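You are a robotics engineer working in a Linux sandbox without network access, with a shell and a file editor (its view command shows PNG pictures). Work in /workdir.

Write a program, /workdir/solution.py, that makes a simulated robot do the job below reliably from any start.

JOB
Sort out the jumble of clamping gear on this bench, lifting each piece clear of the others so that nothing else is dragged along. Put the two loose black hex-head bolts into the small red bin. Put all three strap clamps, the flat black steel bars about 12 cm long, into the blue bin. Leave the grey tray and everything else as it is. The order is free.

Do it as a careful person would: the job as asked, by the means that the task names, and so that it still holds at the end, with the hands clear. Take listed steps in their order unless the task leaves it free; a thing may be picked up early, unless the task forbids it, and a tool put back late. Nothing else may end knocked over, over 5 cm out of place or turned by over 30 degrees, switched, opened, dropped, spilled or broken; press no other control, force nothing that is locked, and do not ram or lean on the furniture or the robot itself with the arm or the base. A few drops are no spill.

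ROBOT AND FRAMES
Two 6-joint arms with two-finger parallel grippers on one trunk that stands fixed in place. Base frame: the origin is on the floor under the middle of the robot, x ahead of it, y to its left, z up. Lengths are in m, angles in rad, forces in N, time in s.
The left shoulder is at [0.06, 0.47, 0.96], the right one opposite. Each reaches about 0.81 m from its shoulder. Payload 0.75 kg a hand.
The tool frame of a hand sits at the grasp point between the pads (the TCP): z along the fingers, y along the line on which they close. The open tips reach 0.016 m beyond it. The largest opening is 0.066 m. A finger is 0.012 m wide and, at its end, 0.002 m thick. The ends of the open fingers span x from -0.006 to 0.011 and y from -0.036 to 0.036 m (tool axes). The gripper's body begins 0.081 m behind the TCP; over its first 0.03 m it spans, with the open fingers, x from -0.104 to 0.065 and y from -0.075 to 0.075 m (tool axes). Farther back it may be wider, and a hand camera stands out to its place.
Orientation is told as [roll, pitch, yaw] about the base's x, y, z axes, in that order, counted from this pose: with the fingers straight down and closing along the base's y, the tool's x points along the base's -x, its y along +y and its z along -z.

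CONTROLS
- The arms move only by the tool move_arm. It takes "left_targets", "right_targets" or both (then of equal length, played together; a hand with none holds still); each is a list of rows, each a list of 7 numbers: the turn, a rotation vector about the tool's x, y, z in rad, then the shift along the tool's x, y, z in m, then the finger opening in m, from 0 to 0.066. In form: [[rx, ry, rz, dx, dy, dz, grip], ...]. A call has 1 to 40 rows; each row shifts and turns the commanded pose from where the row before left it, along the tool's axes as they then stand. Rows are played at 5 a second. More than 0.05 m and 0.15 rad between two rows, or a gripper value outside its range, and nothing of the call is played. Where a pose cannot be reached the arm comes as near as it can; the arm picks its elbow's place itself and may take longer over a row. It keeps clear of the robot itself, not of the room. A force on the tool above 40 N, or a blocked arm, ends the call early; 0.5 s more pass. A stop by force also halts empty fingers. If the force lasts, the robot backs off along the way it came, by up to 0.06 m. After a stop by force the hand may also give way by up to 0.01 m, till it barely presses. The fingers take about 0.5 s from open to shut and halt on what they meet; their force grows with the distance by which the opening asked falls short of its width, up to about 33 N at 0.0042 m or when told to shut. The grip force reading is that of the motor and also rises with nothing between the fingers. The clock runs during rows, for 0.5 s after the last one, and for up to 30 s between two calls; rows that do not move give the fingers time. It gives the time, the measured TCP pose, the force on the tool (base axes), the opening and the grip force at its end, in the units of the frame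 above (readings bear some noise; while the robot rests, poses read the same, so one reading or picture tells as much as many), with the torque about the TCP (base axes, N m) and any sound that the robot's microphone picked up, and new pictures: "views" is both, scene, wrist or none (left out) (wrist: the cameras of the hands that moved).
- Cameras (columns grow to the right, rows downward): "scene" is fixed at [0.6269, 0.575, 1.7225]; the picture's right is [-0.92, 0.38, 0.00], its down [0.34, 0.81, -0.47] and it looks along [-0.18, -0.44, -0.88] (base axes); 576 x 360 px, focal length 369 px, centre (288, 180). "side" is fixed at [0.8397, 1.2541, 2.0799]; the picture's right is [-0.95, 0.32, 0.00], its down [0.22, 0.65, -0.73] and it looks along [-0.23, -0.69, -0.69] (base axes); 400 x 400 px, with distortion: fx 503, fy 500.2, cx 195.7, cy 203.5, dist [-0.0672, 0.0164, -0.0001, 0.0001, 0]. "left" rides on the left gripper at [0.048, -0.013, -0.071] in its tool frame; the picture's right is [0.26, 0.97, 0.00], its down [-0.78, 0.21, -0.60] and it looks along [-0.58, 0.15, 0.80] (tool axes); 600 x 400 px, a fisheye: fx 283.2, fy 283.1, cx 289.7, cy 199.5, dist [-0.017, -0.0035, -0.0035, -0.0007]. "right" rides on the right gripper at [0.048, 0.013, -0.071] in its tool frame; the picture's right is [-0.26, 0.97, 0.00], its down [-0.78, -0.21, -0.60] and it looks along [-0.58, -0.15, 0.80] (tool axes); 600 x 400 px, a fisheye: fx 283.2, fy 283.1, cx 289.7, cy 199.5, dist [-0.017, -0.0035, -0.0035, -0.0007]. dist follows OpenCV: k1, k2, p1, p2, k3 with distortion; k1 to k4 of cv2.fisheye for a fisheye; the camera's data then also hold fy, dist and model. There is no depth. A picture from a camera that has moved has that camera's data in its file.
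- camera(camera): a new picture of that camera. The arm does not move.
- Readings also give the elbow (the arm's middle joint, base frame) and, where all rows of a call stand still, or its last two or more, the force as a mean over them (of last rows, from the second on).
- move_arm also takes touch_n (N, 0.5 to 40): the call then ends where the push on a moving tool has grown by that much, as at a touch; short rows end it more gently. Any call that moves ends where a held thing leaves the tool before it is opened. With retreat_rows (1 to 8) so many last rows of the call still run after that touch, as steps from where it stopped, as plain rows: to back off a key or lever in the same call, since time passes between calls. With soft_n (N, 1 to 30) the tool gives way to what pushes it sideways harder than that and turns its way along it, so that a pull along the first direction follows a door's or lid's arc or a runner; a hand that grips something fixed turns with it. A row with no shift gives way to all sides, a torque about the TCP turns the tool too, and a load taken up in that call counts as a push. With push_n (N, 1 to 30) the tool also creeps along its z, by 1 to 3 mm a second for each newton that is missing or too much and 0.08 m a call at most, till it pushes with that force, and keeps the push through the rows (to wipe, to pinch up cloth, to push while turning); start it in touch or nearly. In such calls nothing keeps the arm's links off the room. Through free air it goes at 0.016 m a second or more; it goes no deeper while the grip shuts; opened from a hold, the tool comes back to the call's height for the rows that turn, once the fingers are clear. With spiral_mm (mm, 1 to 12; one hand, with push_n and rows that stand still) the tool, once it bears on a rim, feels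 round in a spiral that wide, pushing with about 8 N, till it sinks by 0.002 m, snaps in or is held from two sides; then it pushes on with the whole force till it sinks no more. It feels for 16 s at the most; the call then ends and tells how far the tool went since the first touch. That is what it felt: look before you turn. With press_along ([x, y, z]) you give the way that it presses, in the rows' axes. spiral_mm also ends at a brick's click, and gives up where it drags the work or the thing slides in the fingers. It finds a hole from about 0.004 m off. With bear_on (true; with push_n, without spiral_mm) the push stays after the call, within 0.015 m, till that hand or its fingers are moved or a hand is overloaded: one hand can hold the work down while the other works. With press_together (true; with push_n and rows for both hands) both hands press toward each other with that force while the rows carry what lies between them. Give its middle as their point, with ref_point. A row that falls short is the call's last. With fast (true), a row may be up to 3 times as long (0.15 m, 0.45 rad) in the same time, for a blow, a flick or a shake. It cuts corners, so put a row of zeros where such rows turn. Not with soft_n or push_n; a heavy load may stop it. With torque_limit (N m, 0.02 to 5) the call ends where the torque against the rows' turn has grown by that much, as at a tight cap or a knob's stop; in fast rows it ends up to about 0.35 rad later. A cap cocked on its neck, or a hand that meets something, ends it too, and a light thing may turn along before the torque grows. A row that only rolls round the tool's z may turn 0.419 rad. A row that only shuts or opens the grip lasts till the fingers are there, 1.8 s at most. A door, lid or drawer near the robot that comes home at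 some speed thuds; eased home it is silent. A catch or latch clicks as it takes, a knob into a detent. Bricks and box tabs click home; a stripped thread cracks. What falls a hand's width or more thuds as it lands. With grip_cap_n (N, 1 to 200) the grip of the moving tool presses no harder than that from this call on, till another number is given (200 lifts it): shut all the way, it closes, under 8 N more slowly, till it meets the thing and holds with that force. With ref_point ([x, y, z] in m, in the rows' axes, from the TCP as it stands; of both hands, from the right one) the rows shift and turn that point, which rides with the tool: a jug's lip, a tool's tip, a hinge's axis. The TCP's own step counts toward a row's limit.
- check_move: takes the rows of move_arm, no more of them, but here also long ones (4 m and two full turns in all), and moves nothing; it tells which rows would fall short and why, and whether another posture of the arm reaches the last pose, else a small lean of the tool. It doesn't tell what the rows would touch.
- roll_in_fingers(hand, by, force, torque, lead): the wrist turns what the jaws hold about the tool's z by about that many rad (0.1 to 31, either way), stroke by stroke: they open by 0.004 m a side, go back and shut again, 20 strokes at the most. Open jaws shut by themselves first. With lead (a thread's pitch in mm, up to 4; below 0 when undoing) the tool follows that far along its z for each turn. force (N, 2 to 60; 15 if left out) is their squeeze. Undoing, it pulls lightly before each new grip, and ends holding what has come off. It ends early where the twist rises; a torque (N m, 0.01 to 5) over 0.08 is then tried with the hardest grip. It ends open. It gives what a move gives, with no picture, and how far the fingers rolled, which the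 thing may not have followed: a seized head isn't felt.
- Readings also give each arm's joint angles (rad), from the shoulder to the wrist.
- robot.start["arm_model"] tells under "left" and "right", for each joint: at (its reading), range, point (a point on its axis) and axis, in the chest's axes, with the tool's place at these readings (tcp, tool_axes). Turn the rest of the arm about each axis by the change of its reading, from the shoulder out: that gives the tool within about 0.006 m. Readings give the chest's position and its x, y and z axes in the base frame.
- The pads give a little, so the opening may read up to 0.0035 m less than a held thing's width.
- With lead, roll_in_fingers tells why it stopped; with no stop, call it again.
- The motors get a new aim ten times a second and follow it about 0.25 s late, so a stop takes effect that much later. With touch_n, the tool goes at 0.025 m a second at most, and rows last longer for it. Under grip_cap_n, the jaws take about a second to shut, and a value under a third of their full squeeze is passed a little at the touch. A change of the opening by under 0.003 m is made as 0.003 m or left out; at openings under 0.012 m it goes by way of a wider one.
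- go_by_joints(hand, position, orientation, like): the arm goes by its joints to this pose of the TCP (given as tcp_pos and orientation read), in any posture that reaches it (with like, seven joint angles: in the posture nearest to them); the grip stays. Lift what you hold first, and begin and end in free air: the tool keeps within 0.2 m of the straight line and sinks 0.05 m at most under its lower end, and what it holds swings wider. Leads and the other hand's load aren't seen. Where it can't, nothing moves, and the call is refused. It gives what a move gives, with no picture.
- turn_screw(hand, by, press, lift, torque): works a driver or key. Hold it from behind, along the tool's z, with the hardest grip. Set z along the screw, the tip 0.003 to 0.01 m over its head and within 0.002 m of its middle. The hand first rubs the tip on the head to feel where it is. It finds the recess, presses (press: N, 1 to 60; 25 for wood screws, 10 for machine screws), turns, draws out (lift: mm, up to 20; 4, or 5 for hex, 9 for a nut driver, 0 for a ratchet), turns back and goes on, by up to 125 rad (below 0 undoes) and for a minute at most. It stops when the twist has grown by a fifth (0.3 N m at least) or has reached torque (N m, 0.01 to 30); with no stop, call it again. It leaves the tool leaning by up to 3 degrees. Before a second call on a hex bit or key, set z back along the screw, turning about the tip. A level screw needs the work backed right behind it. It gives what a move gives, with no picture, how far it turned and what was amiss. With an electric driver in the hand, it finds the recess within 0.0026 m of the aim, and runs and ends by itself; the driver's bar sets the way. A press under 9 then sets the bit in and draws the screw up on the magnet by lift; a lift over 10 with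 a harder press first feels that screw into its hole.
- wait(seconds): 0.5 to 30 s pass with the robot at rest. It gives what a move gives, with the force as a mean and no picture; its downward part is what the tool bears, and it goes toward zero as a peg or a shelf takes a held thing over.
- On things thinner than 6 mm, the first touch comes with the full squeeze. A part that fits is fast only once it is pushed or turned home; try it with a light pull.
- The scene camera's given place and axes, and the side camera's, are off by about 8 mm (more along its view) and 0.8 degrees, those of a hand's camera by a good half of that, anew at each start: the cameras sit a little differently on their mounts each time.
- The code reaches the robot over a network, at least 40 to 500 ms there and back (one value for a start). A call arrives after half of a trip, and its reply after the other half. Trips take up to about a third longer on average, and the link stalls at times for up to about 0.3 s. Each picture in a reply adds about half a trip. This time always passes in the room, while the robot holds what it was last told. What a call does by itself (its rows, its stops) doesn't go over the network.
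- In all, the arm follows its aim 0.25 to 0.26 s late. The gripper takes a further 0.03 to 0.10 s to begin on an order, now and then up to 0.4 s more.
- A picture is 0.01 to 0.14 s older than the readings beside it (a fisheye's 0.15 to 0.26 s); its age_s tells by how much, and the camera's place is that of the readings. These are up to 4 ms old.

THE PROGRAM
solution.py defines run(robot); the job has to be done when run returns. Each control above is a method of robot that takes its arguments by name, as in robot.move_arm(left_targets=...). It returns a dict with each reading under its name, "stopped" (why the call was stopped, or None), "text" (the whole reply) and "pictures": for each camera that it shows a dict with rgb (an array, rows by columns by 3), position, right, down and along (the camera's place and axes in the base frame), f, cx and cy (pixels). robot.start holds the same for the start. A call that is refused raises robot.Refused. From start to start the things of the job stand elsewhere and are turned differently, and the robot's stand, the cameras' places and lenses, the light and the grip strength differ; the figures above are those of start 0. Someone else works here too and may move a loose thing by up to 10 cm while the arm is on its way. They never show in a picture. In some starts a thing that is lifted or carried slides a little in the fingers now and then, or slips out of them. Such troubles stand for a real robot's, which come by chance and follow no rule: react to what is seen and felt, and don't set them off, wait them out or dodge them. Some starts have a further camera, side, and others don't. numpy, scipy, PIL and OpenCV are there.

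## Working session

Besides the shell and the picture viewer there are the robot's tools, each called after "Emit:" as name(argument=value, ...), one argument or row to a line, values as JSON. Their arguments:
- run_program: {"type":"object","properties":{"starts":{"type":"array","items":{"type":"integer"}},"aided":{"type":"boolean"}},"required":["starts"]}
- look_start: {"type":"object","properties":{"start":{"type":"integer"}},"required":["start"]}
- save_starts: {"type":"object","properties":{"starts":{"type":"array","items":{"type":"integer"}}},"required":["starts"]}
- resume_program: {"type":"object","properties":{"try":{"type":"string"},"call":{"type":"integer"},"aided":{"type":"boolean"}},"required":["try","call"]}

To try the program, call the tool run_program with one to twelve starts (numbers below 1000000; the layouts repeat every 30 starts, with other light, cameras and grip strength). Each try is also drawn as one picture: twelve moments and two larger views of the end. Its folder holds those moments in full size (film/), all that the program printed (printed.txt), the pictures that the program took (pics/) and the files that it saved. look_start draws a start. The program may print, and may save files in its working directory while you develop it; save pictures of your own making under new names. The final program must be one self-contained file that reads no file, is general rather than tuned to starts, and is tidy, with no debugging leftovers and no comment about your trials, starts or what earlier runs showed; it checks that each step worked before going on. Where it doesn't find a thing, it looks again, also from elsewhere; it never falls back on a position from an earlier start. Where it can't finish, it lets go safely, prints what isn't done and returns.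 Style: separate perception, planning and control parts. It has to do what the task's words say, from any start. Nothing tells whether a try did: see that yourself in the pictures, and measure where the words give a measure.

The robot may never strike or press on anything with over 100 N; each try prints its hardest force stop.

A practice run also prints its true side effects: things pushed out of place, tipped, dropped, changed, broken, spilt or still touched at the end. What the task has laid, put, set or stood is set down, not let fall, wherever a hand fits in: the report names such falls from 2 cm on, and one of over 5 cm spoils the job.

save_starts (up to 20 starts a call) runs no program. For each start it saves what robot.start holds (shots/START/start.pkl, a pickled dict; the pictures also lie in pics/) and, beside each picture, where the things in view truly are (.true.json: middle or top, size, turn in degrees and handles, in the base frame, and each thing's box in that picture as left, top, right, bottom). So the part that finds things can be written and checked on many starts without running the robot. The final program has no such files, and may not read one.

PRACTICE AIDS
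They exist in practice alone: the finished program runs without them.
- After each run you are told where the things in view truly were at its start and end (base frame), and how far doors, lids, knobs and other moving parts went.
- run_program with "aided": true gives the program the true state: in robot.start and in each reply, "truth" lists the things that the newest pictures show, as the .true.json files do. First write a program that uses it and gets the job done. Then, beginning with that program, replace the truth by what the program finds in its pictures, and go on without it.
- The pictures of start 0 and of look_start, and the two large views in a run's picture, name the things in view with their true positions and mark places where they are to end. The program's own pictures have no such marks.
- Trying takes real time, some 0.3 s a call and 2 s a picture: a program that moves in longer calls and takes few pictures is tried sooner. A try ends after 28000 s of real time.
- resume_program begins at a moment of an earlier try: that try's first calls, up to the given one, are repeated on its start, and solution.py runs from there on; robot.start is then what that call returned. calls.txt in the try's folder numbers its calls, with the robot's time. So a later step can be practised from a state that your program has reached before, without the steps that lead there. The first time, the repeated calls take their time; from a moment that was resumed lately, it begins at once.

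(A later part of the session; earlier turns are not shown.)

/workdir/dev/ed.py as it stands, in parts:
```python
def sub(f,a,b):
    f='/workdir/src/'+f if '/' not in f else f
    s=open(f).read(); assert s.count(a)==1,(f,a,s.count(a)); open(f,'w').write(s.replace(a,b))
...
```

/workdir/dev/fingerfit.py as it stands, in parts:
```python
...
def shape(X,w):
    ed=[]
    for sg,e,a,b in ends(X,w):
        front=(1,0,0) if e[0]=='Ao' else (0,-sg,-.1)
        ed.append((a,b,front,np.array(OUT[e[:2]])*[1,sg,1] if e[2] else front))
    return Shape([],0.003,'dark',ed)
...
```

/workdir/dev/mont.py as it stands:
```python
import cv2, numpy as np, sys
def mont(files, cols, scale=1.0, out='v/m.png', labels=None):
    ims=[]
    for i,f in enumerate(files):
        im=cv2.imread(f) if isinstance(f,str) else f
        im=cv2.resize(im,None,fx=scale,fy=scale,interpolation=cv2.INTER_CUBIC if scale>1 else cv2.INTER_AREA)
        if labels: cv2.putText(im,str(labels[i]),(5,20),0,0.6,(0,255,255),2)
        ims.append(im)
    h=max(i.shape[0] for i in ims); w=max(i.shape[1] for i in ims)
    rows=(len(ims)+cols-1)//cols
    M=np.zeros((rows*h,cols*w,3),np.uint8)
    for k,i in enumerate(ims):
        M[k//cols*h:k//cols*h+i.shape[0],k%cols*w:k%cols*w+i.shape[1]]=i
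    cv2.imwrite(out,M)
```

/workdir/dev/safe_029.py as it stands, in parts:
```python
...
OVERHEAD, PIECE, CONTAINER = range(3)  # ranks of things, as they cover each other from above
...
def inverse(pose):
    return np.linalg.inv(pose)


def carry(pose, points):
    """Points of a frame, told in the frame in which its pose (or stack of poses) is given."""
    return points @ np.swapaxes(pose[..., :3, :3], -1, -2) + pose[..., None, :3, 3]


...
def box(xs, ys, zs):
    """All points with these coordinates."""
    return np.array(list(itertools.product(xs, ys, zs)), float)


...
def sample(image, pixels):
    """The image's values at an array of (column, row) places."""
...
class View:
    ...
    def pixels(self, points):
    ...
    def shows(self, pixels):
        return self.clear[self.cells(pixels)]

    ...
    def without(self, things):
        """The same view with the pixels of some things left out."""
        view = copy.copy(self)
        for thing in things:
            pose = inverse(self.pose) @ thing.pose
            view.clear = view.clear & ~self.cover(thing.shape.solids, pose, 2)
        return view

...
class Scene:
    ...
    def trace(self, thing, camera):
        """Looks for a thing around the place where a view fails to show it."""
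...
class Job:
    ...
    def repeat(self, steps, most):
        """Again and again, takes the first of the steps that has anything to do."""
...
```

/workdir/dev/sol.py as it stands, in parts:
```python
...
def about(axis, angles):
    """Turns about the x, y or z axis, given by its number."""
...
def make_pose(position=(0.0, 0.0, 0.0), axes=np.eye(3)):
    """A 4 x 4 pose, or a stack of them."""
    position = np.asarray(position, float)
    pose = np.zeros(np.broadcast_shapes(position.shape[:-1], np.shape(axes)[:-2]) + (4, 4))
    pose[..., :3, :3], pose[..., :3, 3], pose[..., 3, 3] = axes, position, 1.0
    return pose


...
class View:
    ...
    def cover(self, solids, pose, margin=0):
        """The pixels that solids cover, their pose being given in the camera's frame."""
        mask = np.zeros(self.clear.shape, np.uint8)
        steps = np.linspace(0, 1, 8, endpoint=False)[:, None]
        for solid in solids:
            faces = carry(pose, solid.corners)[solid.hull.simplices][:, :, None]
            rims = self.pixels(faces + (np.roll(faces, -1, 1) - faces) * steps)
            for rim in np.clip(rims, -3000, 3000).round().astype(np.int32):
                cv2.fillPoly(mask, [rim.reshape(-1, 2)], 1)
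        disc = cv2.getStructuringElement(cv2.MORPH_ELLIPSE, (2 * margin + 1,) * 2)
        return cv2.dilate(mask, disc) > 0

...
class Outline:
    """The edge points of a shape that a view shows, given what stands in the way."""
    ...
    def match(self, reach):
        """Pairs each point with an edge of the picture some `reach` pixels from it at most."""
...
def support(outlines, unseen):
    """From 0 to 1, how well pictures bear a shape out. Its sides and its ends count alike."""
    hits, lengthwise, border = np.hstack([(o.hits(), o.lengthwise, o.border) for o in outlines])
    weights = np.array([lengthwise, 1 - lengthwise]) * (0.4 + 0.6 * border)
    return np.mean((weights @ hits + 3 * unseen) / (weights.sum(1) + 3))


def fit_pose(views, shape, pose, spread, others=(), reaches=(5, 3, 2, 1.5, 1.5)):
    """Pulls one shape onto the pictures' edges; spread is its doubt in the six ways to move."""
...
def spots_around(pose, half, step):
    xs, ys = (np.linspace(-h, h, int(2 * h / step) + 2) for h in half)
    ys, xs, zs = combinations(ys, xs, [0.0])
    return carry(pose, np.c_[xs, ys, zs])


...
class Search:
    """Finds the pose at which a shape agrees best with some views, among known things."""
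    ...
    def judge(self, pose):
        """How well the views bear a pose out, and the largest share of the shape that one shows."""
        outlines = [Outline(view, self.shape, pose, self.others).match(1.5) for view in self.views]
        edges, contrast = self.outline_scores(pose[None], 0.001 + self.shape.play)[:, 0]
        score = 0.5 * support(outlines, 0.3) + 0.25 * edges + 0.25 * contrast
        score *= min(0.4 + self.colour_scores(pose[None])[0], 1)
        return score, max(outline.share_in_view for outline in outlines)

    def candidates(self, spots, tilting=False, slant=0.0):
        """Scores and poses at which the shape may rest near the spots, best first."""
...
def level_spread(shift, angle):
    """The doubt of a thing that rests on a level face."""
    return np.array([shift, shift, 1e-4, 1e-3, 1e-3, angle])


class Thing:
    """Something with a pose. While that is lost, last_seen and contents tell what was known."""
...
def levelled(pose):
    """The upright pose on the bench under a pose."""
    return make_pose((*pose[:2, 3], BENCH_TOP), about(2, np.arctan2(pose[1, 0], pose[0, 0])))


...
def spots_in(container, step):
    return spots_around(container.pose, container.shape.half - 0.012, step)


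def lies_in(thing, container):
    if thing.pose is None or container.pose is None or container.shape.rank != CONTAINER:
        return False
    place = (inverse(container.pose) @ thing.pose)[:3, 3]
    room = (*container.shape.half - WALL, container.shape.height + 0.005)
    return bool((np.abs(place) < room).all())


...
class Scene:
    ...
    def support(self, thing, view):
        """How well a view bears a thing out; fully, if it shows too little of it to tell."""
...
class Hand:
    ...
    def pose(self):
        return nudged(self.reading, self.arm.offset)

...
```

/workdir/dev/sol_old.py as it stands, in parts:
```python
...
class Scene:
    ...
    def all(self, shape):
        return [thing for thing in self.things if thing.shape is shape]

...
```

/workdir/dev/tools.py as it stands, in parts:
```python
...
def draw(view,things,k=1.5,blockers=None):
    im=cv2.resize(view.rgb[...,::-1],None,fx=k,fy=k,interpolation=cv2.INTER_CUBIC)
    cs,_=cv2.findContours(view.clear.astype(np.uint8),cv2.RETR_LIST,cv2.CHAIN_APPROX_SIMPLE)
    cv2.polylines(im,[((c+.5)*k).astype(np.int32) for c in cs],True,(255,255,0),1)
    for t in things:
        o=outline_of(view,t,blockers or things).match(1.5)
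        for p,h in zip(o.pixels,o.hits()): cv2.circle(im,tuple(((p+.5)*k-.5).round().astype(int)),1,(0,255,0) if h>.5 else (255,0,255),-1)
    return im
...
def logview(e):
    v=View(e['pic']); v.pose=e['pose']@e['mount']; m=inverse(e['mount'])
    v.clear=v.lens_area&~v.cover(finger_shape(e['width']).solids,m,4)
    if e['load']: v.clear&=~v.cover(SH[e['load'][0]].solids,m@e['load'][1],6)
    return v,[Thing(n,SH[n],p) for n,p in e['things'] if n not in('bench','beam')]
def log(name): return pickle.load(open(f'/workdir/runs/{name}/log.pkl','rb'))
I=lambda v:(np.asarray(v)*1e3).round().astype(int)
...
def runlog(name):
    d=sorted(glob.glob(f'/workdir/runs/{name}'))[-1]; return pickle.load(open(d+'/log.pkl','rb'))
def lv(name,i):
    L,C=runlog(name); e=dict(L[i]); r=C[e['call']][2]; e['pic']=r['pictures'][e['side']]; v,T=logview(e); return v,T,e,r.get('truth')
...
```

View /workdir/v/a208.png

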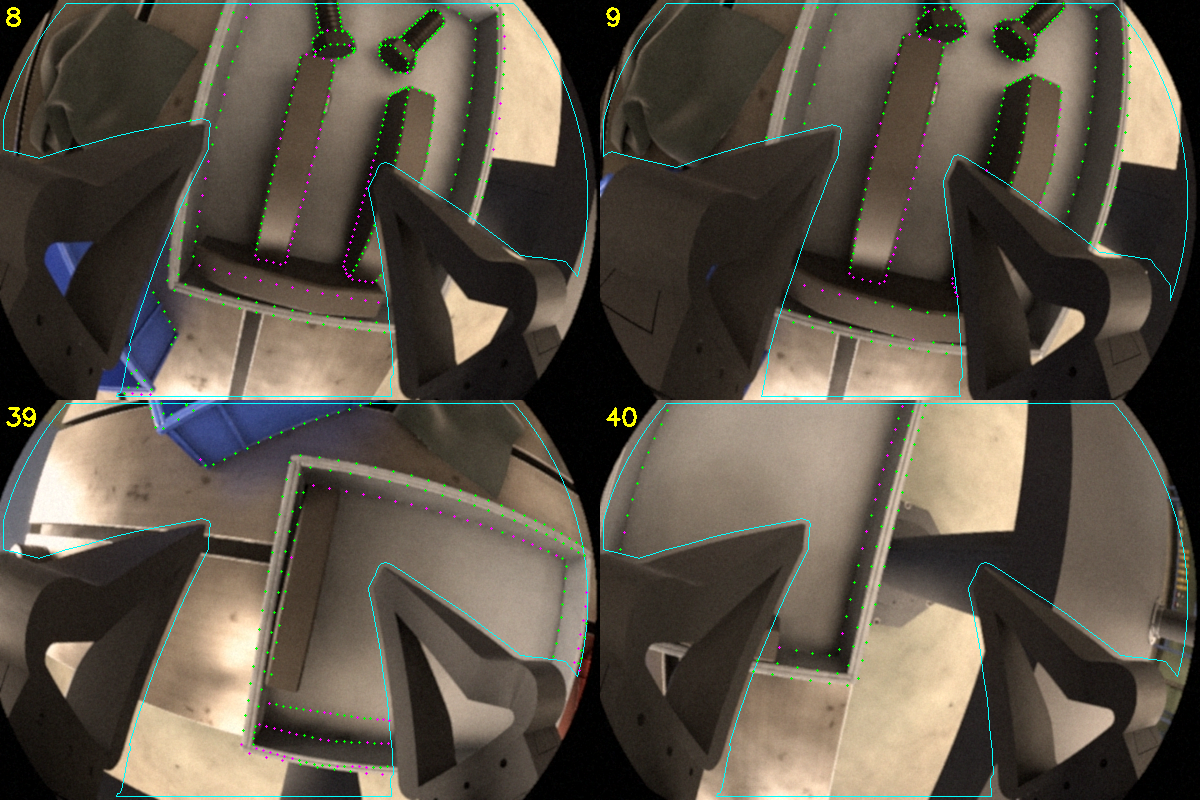

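```bash
cd /workdir && ls -la runs/*/log.pkl | awk '{print $5/1e6, $9}' | sed 's/runs\///; s/\/log.pkl//' | awk '{printf "%s(%d) ", $2, $1}'; echo; df -h /workdir | tail -1; ls dev
```

```text
003_start0(18) 004_start0(16) 008_start0(30) 009_start27(32) 009_start30(32) 009_start8(5) 012_start11(27) 012_start22(37) 012_start3(31) 012_start8(92) 013_start0(6) 013_start11(6) 013_start22(6) 013_start3(6) 014_start0(29) 014_start11(29) 014_start22(34) 014_start3(29) 015_start15(29) 015_start17(31) 015_start18(30) 015_start28(30) 015_start29(29) 015_start5(13) 016_start17(29) 016_start2(32) 016_start35(41) 016_start8(35) 017_start48(34) 017_start5(34) 017_start8(40) 018_start18(31) 018_start38(36) 018_start4(32) 018_start8(30) 020_start104(29) 020_start109(28) 020_start91(29) 020_start96(29) 020_start97(30) 020_start99(42) 021_start106(31) 021_start110(34) 021_start111(29) 021_start113(38) 021_start129(32) 021_start95(30) 026_start114(31) 026_start115(33) 026_start116(33) 026_start117(42) 026_start125(34) 026_start159(30) 027_start11(18) 027_start14(16) 027_start20(18) 027_start27(19) 028_start11(19) 028_start14(20) 028_start20(19) 031_start208(48) 031_start209(35) 
/dev/vda        252G  5.0G   77G   7% /
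aid1.py
base_explore.py
bench.py
build.sh
c1.py
c2.py
cam.py
ed.py
exp10.py
exp2.py
exp3.py
exp7.py
exp8.py
exp9.py
f2.sh
f3.sh
fake.py
fingerfit.py
fingerfit0.py
inbin.py
loads.pkl
logw.py
mont.py
reg.pkl
reg.py
reg2.py
replay.py
rp.py
safe_019.py
safe_029.py
shapefit.py
sol.py
sol_old.py
src_014
src_017
src_018
src_020
src_021
src_026
src_028
t1.py
t10.py
t11.py
t12.py
t13.py
t14.py
t15.py
t16.py
t17.py
t18.py
t19.py
t2.py
t20.py
t21.py
t3.py
t4.py
t5.py
t6.py
t6b.py
t7.py
t7b.py
t8.py
t9.py
tools.py
truecam.py
truth.py
truthmodels.py
u1.py
u2.py
u3.py
u4.py
views0.pkl
w1.py
w2.py
w3.py
w4.py
w5.py
```

```bash
cd /workdir
cat > dev/x1.py <<'E'
"""colours of clamp tops, tray floor and fingers at the watch looks"""
from tools import *
import os
rows=[]
for d in sorted(glob.glob('/workdir/runs/*/log.pkl')):
    name=d.split('/')[-2]
    if name<'014' or name[:3] in('027','028'): continue
    L,C=runlog(name)
    for i,e in enumerate(L):
        if e['load']: continue
        cl=[p for n,p in e['things'] if n=='strap clamp' and np.linalg.norm(p[:2,3]-e['pose'][:2,3])<.02 and e['pose'][2,3]<.9]
        tr=[p for n,p in e['things'] if n=='tray']
        if not cl or not tr or np.linalg.norm(cl[0][:2,3]-tr[0][:2,3])>.06: continue
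        v,T,e,_=lv(name,i); p=cl[0]
        px=lambda P:v.pixels(carry(inverse(v.pose),P))
        top=px(carry(p,box(np.linspace(-.01,.03,8),[0],[.019])))
        fl=px(carry(tr[0],box(np.linspace(-.1,.1,30),np.linspace(-.065,.065,20),[.003])))
        w=v.without([t for t in T if t.shape.rank==PIECE]); fl=fl[w.shows(fl)]
        fing=v.lens_area&cv2.erode((~v.clear).astype(np.uint8),np.ones((15,15))).astype(bool)
        c=v.tints['cool']; b=v.tints['light']
        r=[np.median(sample(c,top)),np.median(sample(c,fl)),np.median(c[fing]),np.median(c[v.clear]),np.median(sample(b,top)),np.median(sample(b,fl)),np.median(sample(v.grain,top))]
        rows.append(r); print(name[4:],e['side'][0],np.round(r,3)); break
R=np.array(rows); print('mean',R.mean(0),'sd',R.std(0))
for k in (1,2,3): print(k,'top-ref',(R[:,0]-R[:,k]).mean().round(3),(R[:,0]-R[:,k]).std().round(3),'floor-ref',(R[:,1]-R[:,k]).mean().round(3),(R[:,1]-R[:,k]).std().round(3))
E
export OMP_NUM_THREADS=1; cd dev && python3 x1.py
```

```text
start0 l [-0.179 -0.065 -0.096 -0.076  4.5    4.682  0.008]
start11 l [-0.081  0.109  0.058  0.051  4.511  4.894  0.007]
start22 l [-0.155 -0.02  -0.056 -0.028  4.278  4.567  0.005]
start3 l [-0.151 -0.033 -0.07  -0.045  4.436  4.528  0.008]
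start15 l [-0.19  -0.066 -0.105 -0.086  4.527  4.669  0.005]
start17 l [-0.245 -0.101 -0.152 -0.121  4.467  4.89   0.005]
start18 l [-0.22  -0.015 -0.087 -0.084  4.304  4.678  0.008]
start28 l [-0.286 -0.154 -0.194 -0.176  4.54   4.87   0.006]
start29 l [0.008 0.139 0.114 0.123 4.264 4.587 0.006]
start17 l [-0.25  -0.109 -0.149 -0.127  4.261  4.64   0.006]
start2 l [-0.095  0.021 -0.016  0.008  4.347  4.571  0.005]
start35 l [-0.131 -0.    -0.045 -0.032  4.522  4.721  0.004]
start8 l [-0.241 -0.08  -0.11  -0.094  4.253  4.566  0.005]
start48 l [-0.13   0.009 -0.045 -0.007  4.19   4.603  0.009]
start5 l [-0.189 -0.057 -0.085 -0.074  4.384  4.663  0.004]
start8 l [-0.241 -0.061 -0.115 -0.111  4.15   4.581  0.007]
start18 l [-0.181 -0.04  -0.091 -0.08   4.529  4.746  0.005]
start38 l [-0.054  0.126  0.072  0.072  4.163  4.545  0.008]
start4 l [-0.232 -0.117 -0.161 -0.126  4.281  4.581  0.008]
start8 l [-0.243 -0.081 -0.108 -0.094  4.263  4.572  0.005]
start104 l [-0.127 -0.012 -0.041 -0.016  4.435  4.678  0.005]
start109 l [-0.274 -0.14  -0.178 -0.166  4.41   4.791  0.009]
start91 l [-0.254 -0.144 -0.173 -0.148  4.576  4.691  0.004]
start96 l [-0.205 -0.096 -0.123 -0.098  4.249  4.443  0.007]
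start97 l [-0.216 -0.093 -0.133 -0.097  4.672  4.966  0.004]
start99 l [-0.161 -0.047 -0.085 -0.051  4.401  4.63   0.005]
start106 l [-0.12   0.014 -0.051 -0.009  4.365  4.565  0.005]
start110 l [-0.251 -0.123 -0.156 -0.132  4.292  4.652  0.008]
start111 l [-0.07   0.057  0.015  0.043  4.405  4.67   0.008]
start113 l [-0.279 -0.151 -0.202 -0.172  4.505  4.762  0.004]
start129 l [-0.19  -0.018 -0.053 -0.07   4.361  4.789  0.006]
start95 l [-0.19  -0.071 -0.11  -0.095  4.507  4.732  0.005]
start114 l [-0.138  0.034  0.007 -0.013  4.247  4.718  0.007]
start115 l [-0.13   0.001 -0.033 -0.011  4.378  4.745  0.008]
start116 l [-0.225 -0.058 -0.065 -0.094  4.253  4.663  0.008]
start117 l [-0.156 -0.044 -0.067 -0.041  4.532  4.729  0.005]
start125 l [-0.12   0.021 -0.02   0.002  4.403  4.834  0.006]
start159 l [-0.175  0.006 -0.024 -0.045  4.394  4.726  0.007]
start208 l [-0.376 -0.237 -0.263 -0.257  4.474  4.738  0.008]
start209 l [-0.176 -0.044 -0.085 -0.067  4.496  4.758  0.006]
mean [-0.183 -0.044 -0.082 -0.066  4.388  4.686  0.006] sd [0.072 0.077 0.075 0.072 0.124 0.111 0.001]
1 top-ref -0.139 0.024 floor-ref 0.0 0.0
2 top-ref -0.101 0.024 floor-ref 0.038 0.012
3 top-ref -0.117 0.012 floor-ref 0.022 0.017
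```

```bash
cd /workdir && cat > dev/x2.py <<'E'
"""cache of logged looks: first looks (search) and watch looks, with the pieces' poses"""
from tools import *
out=[]
for d in sorted(glob.glob('/workdir/runs/*/log.pkl')):
    name=d.split('/')[-2]
    if name<'014' or name[:3] in('027','028'): continue
    L,C=runlog(name)
    def entry(i):
        e={k:L[i][k] for k in('pose','mount','width','load','things','side')}; e['pic']=C[L[i]['call']][2]['pictures'][e['side']]; e['i']=i; return e
    watch=[]
    for i,e in enumerate(L):
        if e['load'] or e['pose'][2,3]>.9: continue
        e=entry(i)
        if name=='031_start208' and i>38:
            if abs(e['pose'][0,3]-.42)>.02 or i>50: continue
            tr=[p for n,p in e['things'] if n=='tray'][0]; t0=[p for n,p in L[38]['things'] if n=='tray'][0]
            c=[p for n,p in L[38]['things'] if n=='strap clamp']
            e['things']=[(n,p) for n,p in e['things'] if n!='strap clamp' or p[0,3]>.5]+[('strap clamp',tr@inverse(t0)@make_pose([.424,.106,.7965],about(2,np.radians(178))))]
        k=[j for j,(n,p) in enumerate(e['things']) if n in('strap clamp','bolt') and np.linalg.norm(p[:2,3]-e['pose'][:2,3])<.025]
        if k: e['k']=k[0]; watch.append(e)
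    pickle.dump(dict(first=[entry(0),entry(1)],watch=watch),open('/workdir/dev/looks/%s.pkl'%name,'wb'))
    print(name[4:],len(watch),end='; ')
E
mkdir -p dev/looks; export OMP_NUM_THREADS=1; cd dev && python3 x2.py; du -sh looks
cat > x3.py <<'E'
"""x3.py variant : support and score of the true piece at watch looks, and the best ghost"""
from tools import *
import sol
var=sys.argv[1]; old=sol.tints_of
if var!='asis':
    centre,gain,cap=map(float,var.split(','))
    def tints_of(layers):
        t=old(layers); c=t['cool']; plain=(np.maximum(t['blue'],t['red'])<.35)&(t['light']>3.4)
        t['steel']=-t['light']-gain*np.minimum(np.abs(c-np.median(c[plain])+centre),cap); return t
    sol.tints_of=tints_of
R=[]
for f in sorted(glob.glob('looks/*.pkl')):
    for e in pickle.load(open(f,'rb'))['watch']:
        v,T=logview(e); t=T[e['k']]; O=[o for o in T if o is not t]
        s=Search([v],t.shape,t.pose[:3,3],O); p=fit_pose([v],t.shape,t.pose,level_spread(.002,.03),O,(2.5,1.5))
        sup=support([Outline(v,t.shape,p,O).match(1.5)],.65)
        box_=[c for c in T if lies_in(t,c)]
        R.append((f[6:-4],e['i'],t.name[0]+':'+(box_[0].name[:3] if box_ else 'ben'),sup,s.judge(p)[0]))
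pickle.dump(R,open('/tmp/x3_%s.pkl'%var,'wb'))
for k in sorted({r[2] for r in R}):
    A=np.array([r[3:] for r in R if r[2]==k]); print(var,k,len(A),'support',np.percentile(A[:,0],[0,5,50]).round(2),'score',np.percentile(A[:,1],[0,5,50]).round(2))
print([(r[1],round(r[3],2),round(r[4],2)) for r in np.array(R,object) if '208' in r[0] and r[2][0]=='s'].__repr__().replace('np.float64',''))
E
(python3 x3.py asis & python3 x3.py .2,5,.38; wait)
```

```text
start0 17; start11 17; start22 18; start3 15; start15 14; start17 13; start18 16; start28 15; start29 16; start5 6; start17 15; start2 15; start35 15; start8 15; start48 14; start5 14; start8 19; start18 14; start38 18; start4 17; start8 14; start104 14; start109 16; start91 15; start96 16; start97 16; start99 20; start106 15; start110 17; start111 16; start113 18; start129 17; start95 14; start114 17; start115 16; start116 18; start117 26; start125 13; start159 15; start208 14; start209 19; 504M	looks
asis b:red 81 support [0.56 0.6  0.76] score [0.49 0.51 0.62]
asis b:tra 181 support [0.72 0.77 0.82] score [0.12 0.12 0.77]
asis s:ben 2 support [0.68 0.68 0.69] score [0.51 0.51 0.52]
asis s:blu 40 support [0.47 0.56 0.71] score [0.12 0.12 0.61]
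asis s:tra 345 support [0.35 0.55 0.74] score [0.12 0.42 0.64]
[(8, (0.45), (0.25)), (9, (0.49), (0.27)), (14, (0.51), (0.3)), (15, (0.64), (0.42)), (20, (0.71), (0.53)), (21, (0.68), (0.51)), (39, (0.36), (0.26)), (45, (0.35), (0.27))]
.2,5,.38 b:red 81 support [0.53 0.56 0.75] score [0.43 0.5  0.61]
.2,5,.38 b:tra 181 support [0.72 0.77 0.82] score [0.12 0.12 0.77]
.2,5,.38 s:ben 2 support [0.7  0.7  0.71] score [0.58 0.58 0.58]
.2,5,.38 s:blu 40 support [0.46 0.56 0.71] score [0.12 0.12 0.61]
.2,5,.38 s:tra 345 support [0.35 0.57 0.74] score [0.12 0.47 0.64]
[(8, (0.55), (0.49)), (9, (0.57), (0.47)), (14, (0.6), (0.52)), (15, (0.7), (0.58)), (20, (0.72), (0.58)), (21, (0.7), (0.58)), (39, (0.41), (0.35)), (45, (0.35), (0.32))]
```

```bash
cd /workdir/dev && export OMP_NUM_THREADS=1 && cat > x4.py <<'E'
from tools import *
import sol
old=sol.tints_of
def mk(centre,gain,cap):
    def tints_of(layers):
        t=old(layers); c=t['cool']; plain=(np.maximum(t['blue'],t['red'])<.35)&(t['light']>3.4)
        t['steel']=-t['light']-gain*np.minimum(np.abs(c-np.median(c[plain])+centre),cap); return t
    return tints_of
R=pickle.load(open('/tmp/x3_asis.pkl','rb')); bad=[r for r in R if r[4]<.15]; print(len(bad),bad[:3])
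e=[e for e in pickle.load(open('looks/%s.pkl'%bad[0][0],'rb'))['watch'] if e['i']==bad[0][1]][0]
v,T=logview(e); print([(t.name,round(v.cover(t.shape.solids,inverse(v.pose)@t.pose).mean(),2)) for t in T])
e=[e for e in pickle.load(open('looks/031_start208.pkl','rb'))['watch'] if e['i']==39][0]
ims=[]
for a in ((.2,5,.38),(.16,9,.25)):
    sol.tints_of=mk(*a); v,T=logview(e); t=T[e['k']]; O=[o for o in T if o is not t]
    t.pose=fit_pose([v],t.shape,t.pose,level_spread(.002,.03),O,(2.5,1.5))
    im=draw(v,[t],2,T)[80:790,460:800]; s=v.tints['steel']; s=np.clip((s-np.median(s))*80+100,0,255).astype(np.uint8)
    ims+=[im,cv2.cvtColor(cv2.resize(s,None,fx=2,fy=2)[80:790,460:800],cv2.COLOR_GRAY2BGR)]
cv2.imwrite('/workdir/v/b208.png',np.hstack(ims))
E
python3 x4.py
```

```text
54 [('014_start0', 7, 's:blu', np.float64(0.6067524739660137), np.float64(0.12000000089406967)), ('014_start0', 13, 's:blu', np.float64(0.7282541794941567), np.float64(0.12000000089406967)), ('014_start11', 7, 's:blu', np.float64(0.616948369866793), np.float64(0.12000000089406967))]
[('tapping arm', np.float64(1.0)), ('tray', np.float64(0.08)), ('blue bin', np.float64(0.44)), ('red bin', np.float64(0.0)), ('strap clamp', np.float64(0.01)), ('strap clamp', np.float64(0.03)), ('strap clamp', np.float64(0.02)), ('bolt', np.float64(0.0)), ('bolt', np.float64(0.0))]
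```

View /workdir/v/b208.png

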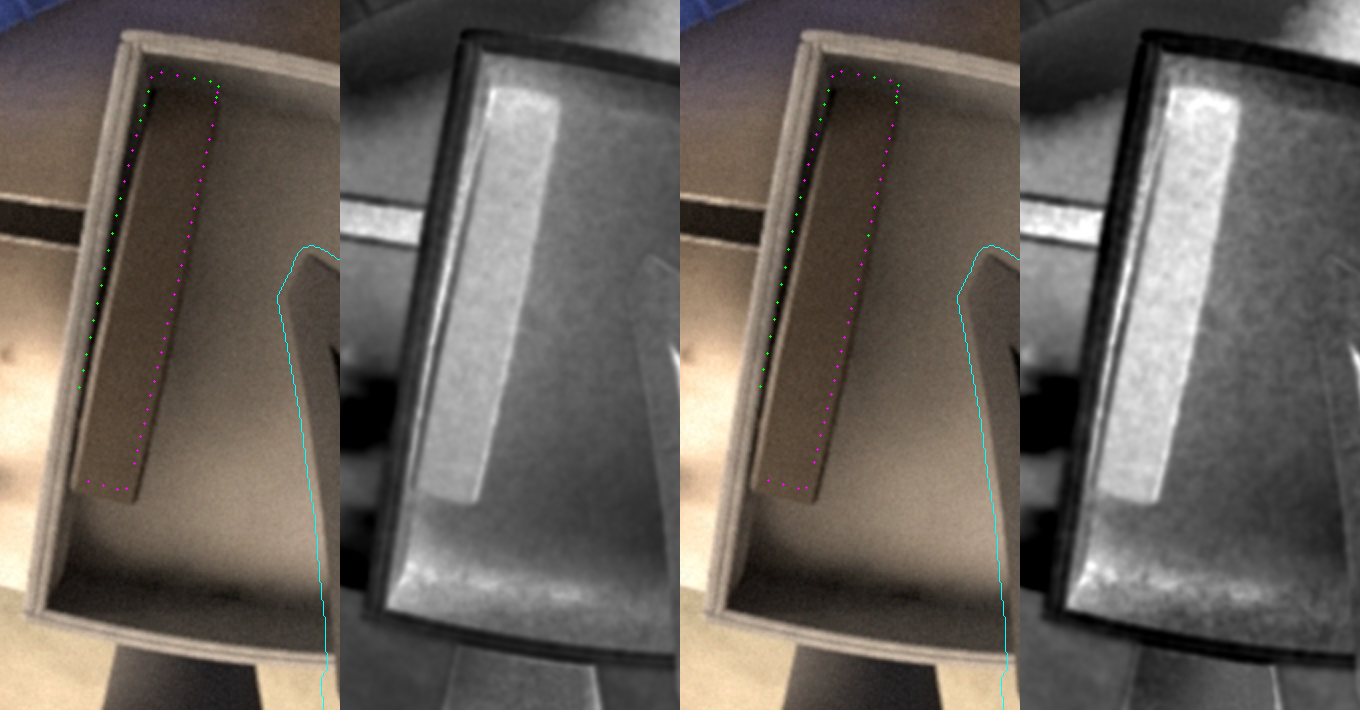

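```bash
cd /workdir && cp dev/sol.py dev/sol_old.py && PYTHONPATH=dev python3 - <<'E'
from ed import *
sub('src/30_view.py','''            faces = carry(pose, solid.corners)[solid.hull.simplices][:, :, None]
            rims = self.pixels(faces + (np.roll(faces, -1, 1) - faces) * steps)
''','''            faces = carry(pose, solid.corners)[solid.hull.simplices]
            sides = np.roll(faces, -1, 1) - faces
            behind = (np.cross(faces, sides)[..., 2].T * np.linalg.det(faces) < 0).all(0)
            rims = self.pixels(faces[:, :, None] + sides[:, :, None] * steps)[~behind]
''')
E
cat dev/ed.py; git -C /workdir status >/dev/null 2>&1; diff -r src dev/src_028; dev/build.sh dev/sol.py; cd dev; cat > x5.py <<'E'
"""x5.py variant : single-view search at watch looks: score at the true place against the best ghost"""
from tools import *
import sol
var=sys.argv[1]; old=sol.tints_of
if var!='asis':
    centre,gain,cap=map(float,var.split(','))
    def tints_of(layers):
        t=old(layers); c=t['cool']; plain=(np.maximum(t['blue'],t['red'])<.35)&(t['light']>3.4)
        t['steel']=-t['light']-gain*np.minimum(np.abs(c-np.median(c[plain])+centre),cap); return t
    sol.tints_of=tints_of
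R=[];n=0
for f in sorted(glob.glob('looks/*.pkl')):
    for e in pickle.load(open(f,'rb'))['watch']:
        n+=1
        if n%3 and '208' not in f: continue
        v,T=logview(e); t=T[e['k']]; O=[o for o in T if o is not t]
        box_=[c for c in T if lies_in(t,c)]
        spots=spots_in(box_[0],t.shape.step) if box_ else spots_around(levelled(t.pose),(.12,.12),t.shape.step)
        F=Search([v],t.shape,t.pose[:3,3],O).candidates(spots)
        d=lambda p:np.linalg.norm(p[:2,3]-t.pose[:2,3])
        R.append((f[6:-4],e['i'],t.name[0]+':'+(box_[0].name[:3] if box_ else 'ben'),max([s for s,p in F if d(p)<.009],default=0),max([s for s,p in F if d(p)>=.009],default=0),F and d(F[0][1]),F and F[0][1][:3,0]@t.pose[:3,0]<0))
pickle.dump(R,open('/tmp/x5_%s.pkl'%var,'wb'))
for k in sorted({r[2] for r in R}):
    A=np.array([r[3:5] for r in R if r[2]==k]); print(var,k,len(A),'true',np.percentile(A[:,0],[0,5,50]).round(2),'ghost',np.percentile(A[:,1],[50,95,100]).round(2),'ghost wins',(A[:,1]>A[:,0]).sum(),'flipped',sum(bool(r[6]) for r in R if r[2]==k))
print(' '.join('%d:%.2f/%.2f'%(r[1],r[3],r[4]) for r in R if '208' in r[0] and r[2][0]=='s'))
E
export OMP_NUM_THREADS=1; (python3 x5.py asis > /tmp/a.txt & python3 x5.py .2,5,.38 > /tmp/b.txt; wait); cat /tmp/a.txt /tmp/b.txt
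```

```text
def sub(f,a,b):
    f='/workdir/src/'+f if '/' not in f else f
    s=open(f).read(); assert s.count(a)==1,(f,a,s.count(a)); open(f,'w').write(s.replace(a,b))
def between(f,a,b,new):
    f='/workdir/src/'+f if '/' not in f else f
    s=open(f).read(); i=s.index(a); j=len(s) if b is None else s.index(b,i); open(f,'w').write(s[:i]+new+s[j:])
diff -r src/30_view.py dev/src_028/30_view.py
106,109c106,107
<             faces = carry(pose, solid.corners)[solid.hull.simplices]
<             sides = np.roll(faces, -1, 1) - faces
<             behind = (np.cross(faces, sides)[..., 2].T * np.linalg.det(faces) < 0).all(0)
<             rims = self.pixels(faces[:, :, None] + sides[:, :, None] * steps)[~behind]
---
>             faces = carry(pose, solid.corners)[solid.hull.simplices][:, :, None]
>             rims = self.pixels(faces + (np.roll(faces, -1, 1) - faces) * steps)
asis b:red 30 true [0.43 0.48 0.6 ] ghost [0.51 0.61 0.67] ghost wins 7 flipped 3
asis b:tra 62 true [0.71 0.74 0.78] ghost [0.52 0.56 0.58] ghost wins 0 flipped 0
asis s:ben 2 true [0.56 0.57 0.59] ghost [0.63 0.67 0.67] ghost wins 1 flipped 2
asis s:blu 14 true [0.61 0.62 0.73] ghost [0.51 0.64 0.71] ghost wins 0 flipped 3
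asis s:tra 117 true [0.   0.   0.67] ghost [0.45 0.61 0.71] ghost wins 8 flipped 46
8:0.00/0.53 9:0.00/0.54 14:0.00/0.56 15:0.00/0.56 20:0.61/0.58 21:0.56/0.67 39:0.00/0.57 45:0.00/0.57
.2,5,.38 b:red 30 true [0.39 0.45 0.57] ghost [0.52 0.62 0.67] ghost wins 8 flipped 3
.2,5,.38 b:tra 62 true [0.71 0.73 0.77] ghost [0.52 0.56 0.57] ghost wins 0 flipped 0
.2,5,.38 s:ben 2 true [0.61 0.61 0.61] ghost [0.63 0.66 0.66] ghost wins 1 flipped 2
.2,5,.38 s:blu 14 true [0.61 0.62 0.73] ghost [0.5  0.64 0.66] ghost wins 0 flipped 1
.2,5,.38 s:tra 117 true [0.   0.   0.68] ghost [0.44 0.63 0.7 ] ghost wins 5 flipped 47
8:0.00/0.63 9:0.50/0.48 14:0.00/0.63 15:0.57/0.57 20:0.62/0.61 21:0.61/0.66 39:0.73/0.47 45:0.67/0.50
```

```bash
cd /workdir/dev; export OMP_NUM_THREADS=1; (python3 x5.py .2,7,.32 > /tmp/a.txt & python3 x5.py .16,9,.28 > /tmp/b.txt; wait); cat /tmp/a.txt /tmp/b.txt
```

```text
.2,7,.32 b:red 30 true [0.   0.19 0.59] ghost [0.51 0.62 0.67] ghost wins 9 flipped 5
.2,7,.32 b:tra 62 true [0.71 0.73 0.78] ghost [0.52 0.56 0.59] ghost wins 0 flipped 0
.2,7,.32 s:ben 2 true [0.61 0.62 0.62] ghost [0.64 0.67 0.67] ghost wins 1 flipped 2
.2,7,.32 s:blu 14 true [0.6  0.62 0.72] ghost [0.5  0.63 0.67] ghost wins 0 flipped 2
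.2,7,.32 s:tra 117 true [0.   0.39 0.68] ghost [0.45 0.64 0.71] ghost wins 4 flipped 53
8:0.00/0.66 9:0.52/0.49 14:0.00/0.64 15:0.59/0.61 20:0.63/0.60 21:0.61/0.67 39:0.75/0.49 45:0.68/0.52
.16,9,.28 b:red 30 true [0.   0.21 0.6 ] ghost [0.5  0.61 0.64] ghost wins 7 flipped 4
.16,9,.28 b:tra 62 true [0.72 0.73 0.78] ghost [0.53 0.57 0.57] ghost wins 0 flipped 0
.16,9,.28 s:ben 2 true [0.61 0.61 0.63] ghost [0.64 0.67 0.67] ghost wins 1 flipped 2
.16,9,.28 s:blu 14 true [0.59 0.61 0.72] ghost [0.5  0.64 0.68] ghost wins 0 flipped 2
.16,9,.28 s:tra 117 true [0.   0.53 0.69] ghost [0.44 0.63 0.71] ghost wins 4 flipped 43
8:0.53/0.70 9:0.53/0.49 14:0.00/0.64 15:0.57/0.63 20:0.64/0.60 21:0.61/0.67 39:0.76/0.48 45:0.70/0.51
```

```bash
cd /workdir/dev; export OMP_NUM_THREADS=1; python3 - <<'E'
import pickle,numpy as np
V=['asis','.2,5,.38','.2,7,.32','.16,9,.28']
D=[pickle.load(open('/tmp/x5_%s.pkl'%v,'rb')) for v in V]
for rs in zip(*D):
    if any(r[4]>r[3] for r in rs): print(rs[0][0][4:],rs[0][1],rs[0][2],' | '.join('%.2f/%.2f %3d'%(r[3],r[4],1e3*r[5]) for r in rs))
for v,R in zip(V,D):
    A=np.array([r[3]-r[4] for r in R if r[2]=='s:tra']); print(v,np.percentile(A,[5,10,25,50]).round(3))
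E
cat > x6.py <<'E'
from tools import *
import sol
old=sol.tints_of
def mk(centre,gain,cap):
    def tints_of(layers):
        t=old(layers); c=t['cool']; plain=(np.maximum(t['blue'],t['red'])<.35)&(t['light']>3.4)
        t['steel']=-t['light']-gain*np.minimum(np.abs(c-np.median(c[plain])+centre),cap); return t
    return tints_of
sol.tints_of=mk(.16,9,.28)
ims=[]
for nm,i in (('031_start208',14),('031_start208',21)):
    e=[e for e in pickle.load(open('looks/%s.pkl'%nm,'rb'))['watch'] if e['i']==i][0]
    v,T=logview(e); t=T[e['k']]; O=[o for o in T if o is not t]
    box_=[c for c in T if lies_in(t,c)]
    spots=spots_in(box_[0],t.shape.step) if box_ else spots_around(levelled(t.pose),(.12,.12),t.shape.step)
    s=Search([v],t.shape,t.pose[:3,3],O); F=s.candidates(spots); print([(round(a,2),I(p[:3,3]-t.pose[:3,3]),p[2,2].round(1)) for a,p in F[:4]].__repr__().replace('np.float64',''))
    ims.append(np.hstack([draw(v,[Thing('',t.shape,F[0][1])],1,O),cv2.cvtColor((s.tints[0].clip(0,3)*85).astype(np.uint8),cv2.COLOR_GRAY2BGR)]))
cv2.imwrite('/workdir/v/c208.png',np.vstack(ims))
E
python3 x6.py
```

```text
start15 33 b:red 0.48/0.50  13 | 0.53/0.51   4 | 0.52/0.51   4 | 0.63/0.50   2
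start29 33 b:red 0.71/0.49   0 | 0.51/0.48   8 | 0.65/0.47   0 | 0.46/0.47  16
start2 37 b:red 0.49/0.51  16 | 0.47/0.51  16 | 0.43/0.51  16 | 0.49/0.52  16
start8 11 s:tra 0.69/0.69  11 | 0.69/0.69  11 | 0.70/0.70   5 | 0.70/0.69   5
start8 35 b:red 0.48/0.51   9 | 0.50/0.48   1 | 0.46/0.48  16 | 0.54/0.47   0
start96 17 s:tra 0.70/0.70   9 | 0.70/0.70   9 | 0.70/0.70   9 | 0.70/0.70   9
start99 50 b:red 0.58/0.56   0 | 0.46/0.55   9 | 0.60/0.55   0 | 0.00/0.54   9
start106 30 b:red 0.58/0.54   2 | 0.56/0.53   2 | 0.51/0.53   9 | 0.57/0.45   8
start106 36 b:red 0.59/0.62  12 | 0.55/0.63  12 | 0.55/0.63  12 | 0.59/0.62  12
start111 27 b:red 0.67/0.51   2 | 0.39/0.51  12 | 0.00/0.48  14 | 0.00/0.46  15
start111 33 b:red 0.53/0.57  12 | 0.56/0.56  11 | 0.56/0.56  11 | 0.57/0.53   3
start113 44 b:red 0.59/0.67  13 | 0.59/0.67  13 | 0.59/0.67  13 | 0.56/0.64  13
start114 30 b:red 0.47/0.43   2 | 0.46/0.47  10 | 0.48/0.41   2 | 0.49/0.38   3
start114 36 b:red 0.69/0.55   0 | 0.68/0.56   0 | 0.00/0.56  11 | 0.64/0.56   1
start208 8 s:tra 0.00/0.53  33 | 0.00/0.63  77 | 0.00/0.66  77 | 0.53/0.70  77
start208 9 s:tra 0.00/0.54  35 | 0.50/0.48   7 | 0.52/0.49   8 | 0.53/0.49   8
start208 14 s:tra 0.00/0.56  29 | 0.00/0.63  89 | 0.00/0.64  89 | 0.00/0.64  89
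start208 15 s:tra 0.00/0.56  30 | 0.57/0.57  17 | 0.59/0.61  88 | 0.57/0.63  89
start208 21 s:ben 0.56/0.67  74 | 0.61/0.66  74 | 0.61/0.67  75 | 0.61/0.67  75
start208 30 b:red 0.43/0.52  16 | 0.45/0.54  16 | 0.44/0.53  16 | 0.49/0.50  16
start208 39 s:tra 0.00/0.57 107 | 0.73/0.47   5 | 0.75/0.49   5 | 0.76/0.48   5
start208 45 s:tra 0.00/0.57 108 | 0.67/0.50   5 | 0.68/0.52   6 | 0.70/0.51   5
asis [-0.109  0.     0.124  0.223]
.2,5,.38 [0.    0.045 0.165 0.291]
.2,7,.32 [0.    0.045 0.164 0.256]
.16,9,.28 [0.    0.057 0.179 0.288]
[((0.64), array([46, 77,  0]), (1.0)), ((0.63), array([45, 75,  0]), (1.0)), ((0.61), array([46, 79,  0]), (1.0)), ((0.55), array([ 3, 78,  0]), (1.0))]
[((0.67), array([-4, 75,  0]), (1.0)), ((0.64), array([-12,  95,  -8]), (0.0)), ((0.62), array([-12,  69,  -8]), (-0.0)), ((0.61), array([-1, -3,  0]), (1.0))]
```

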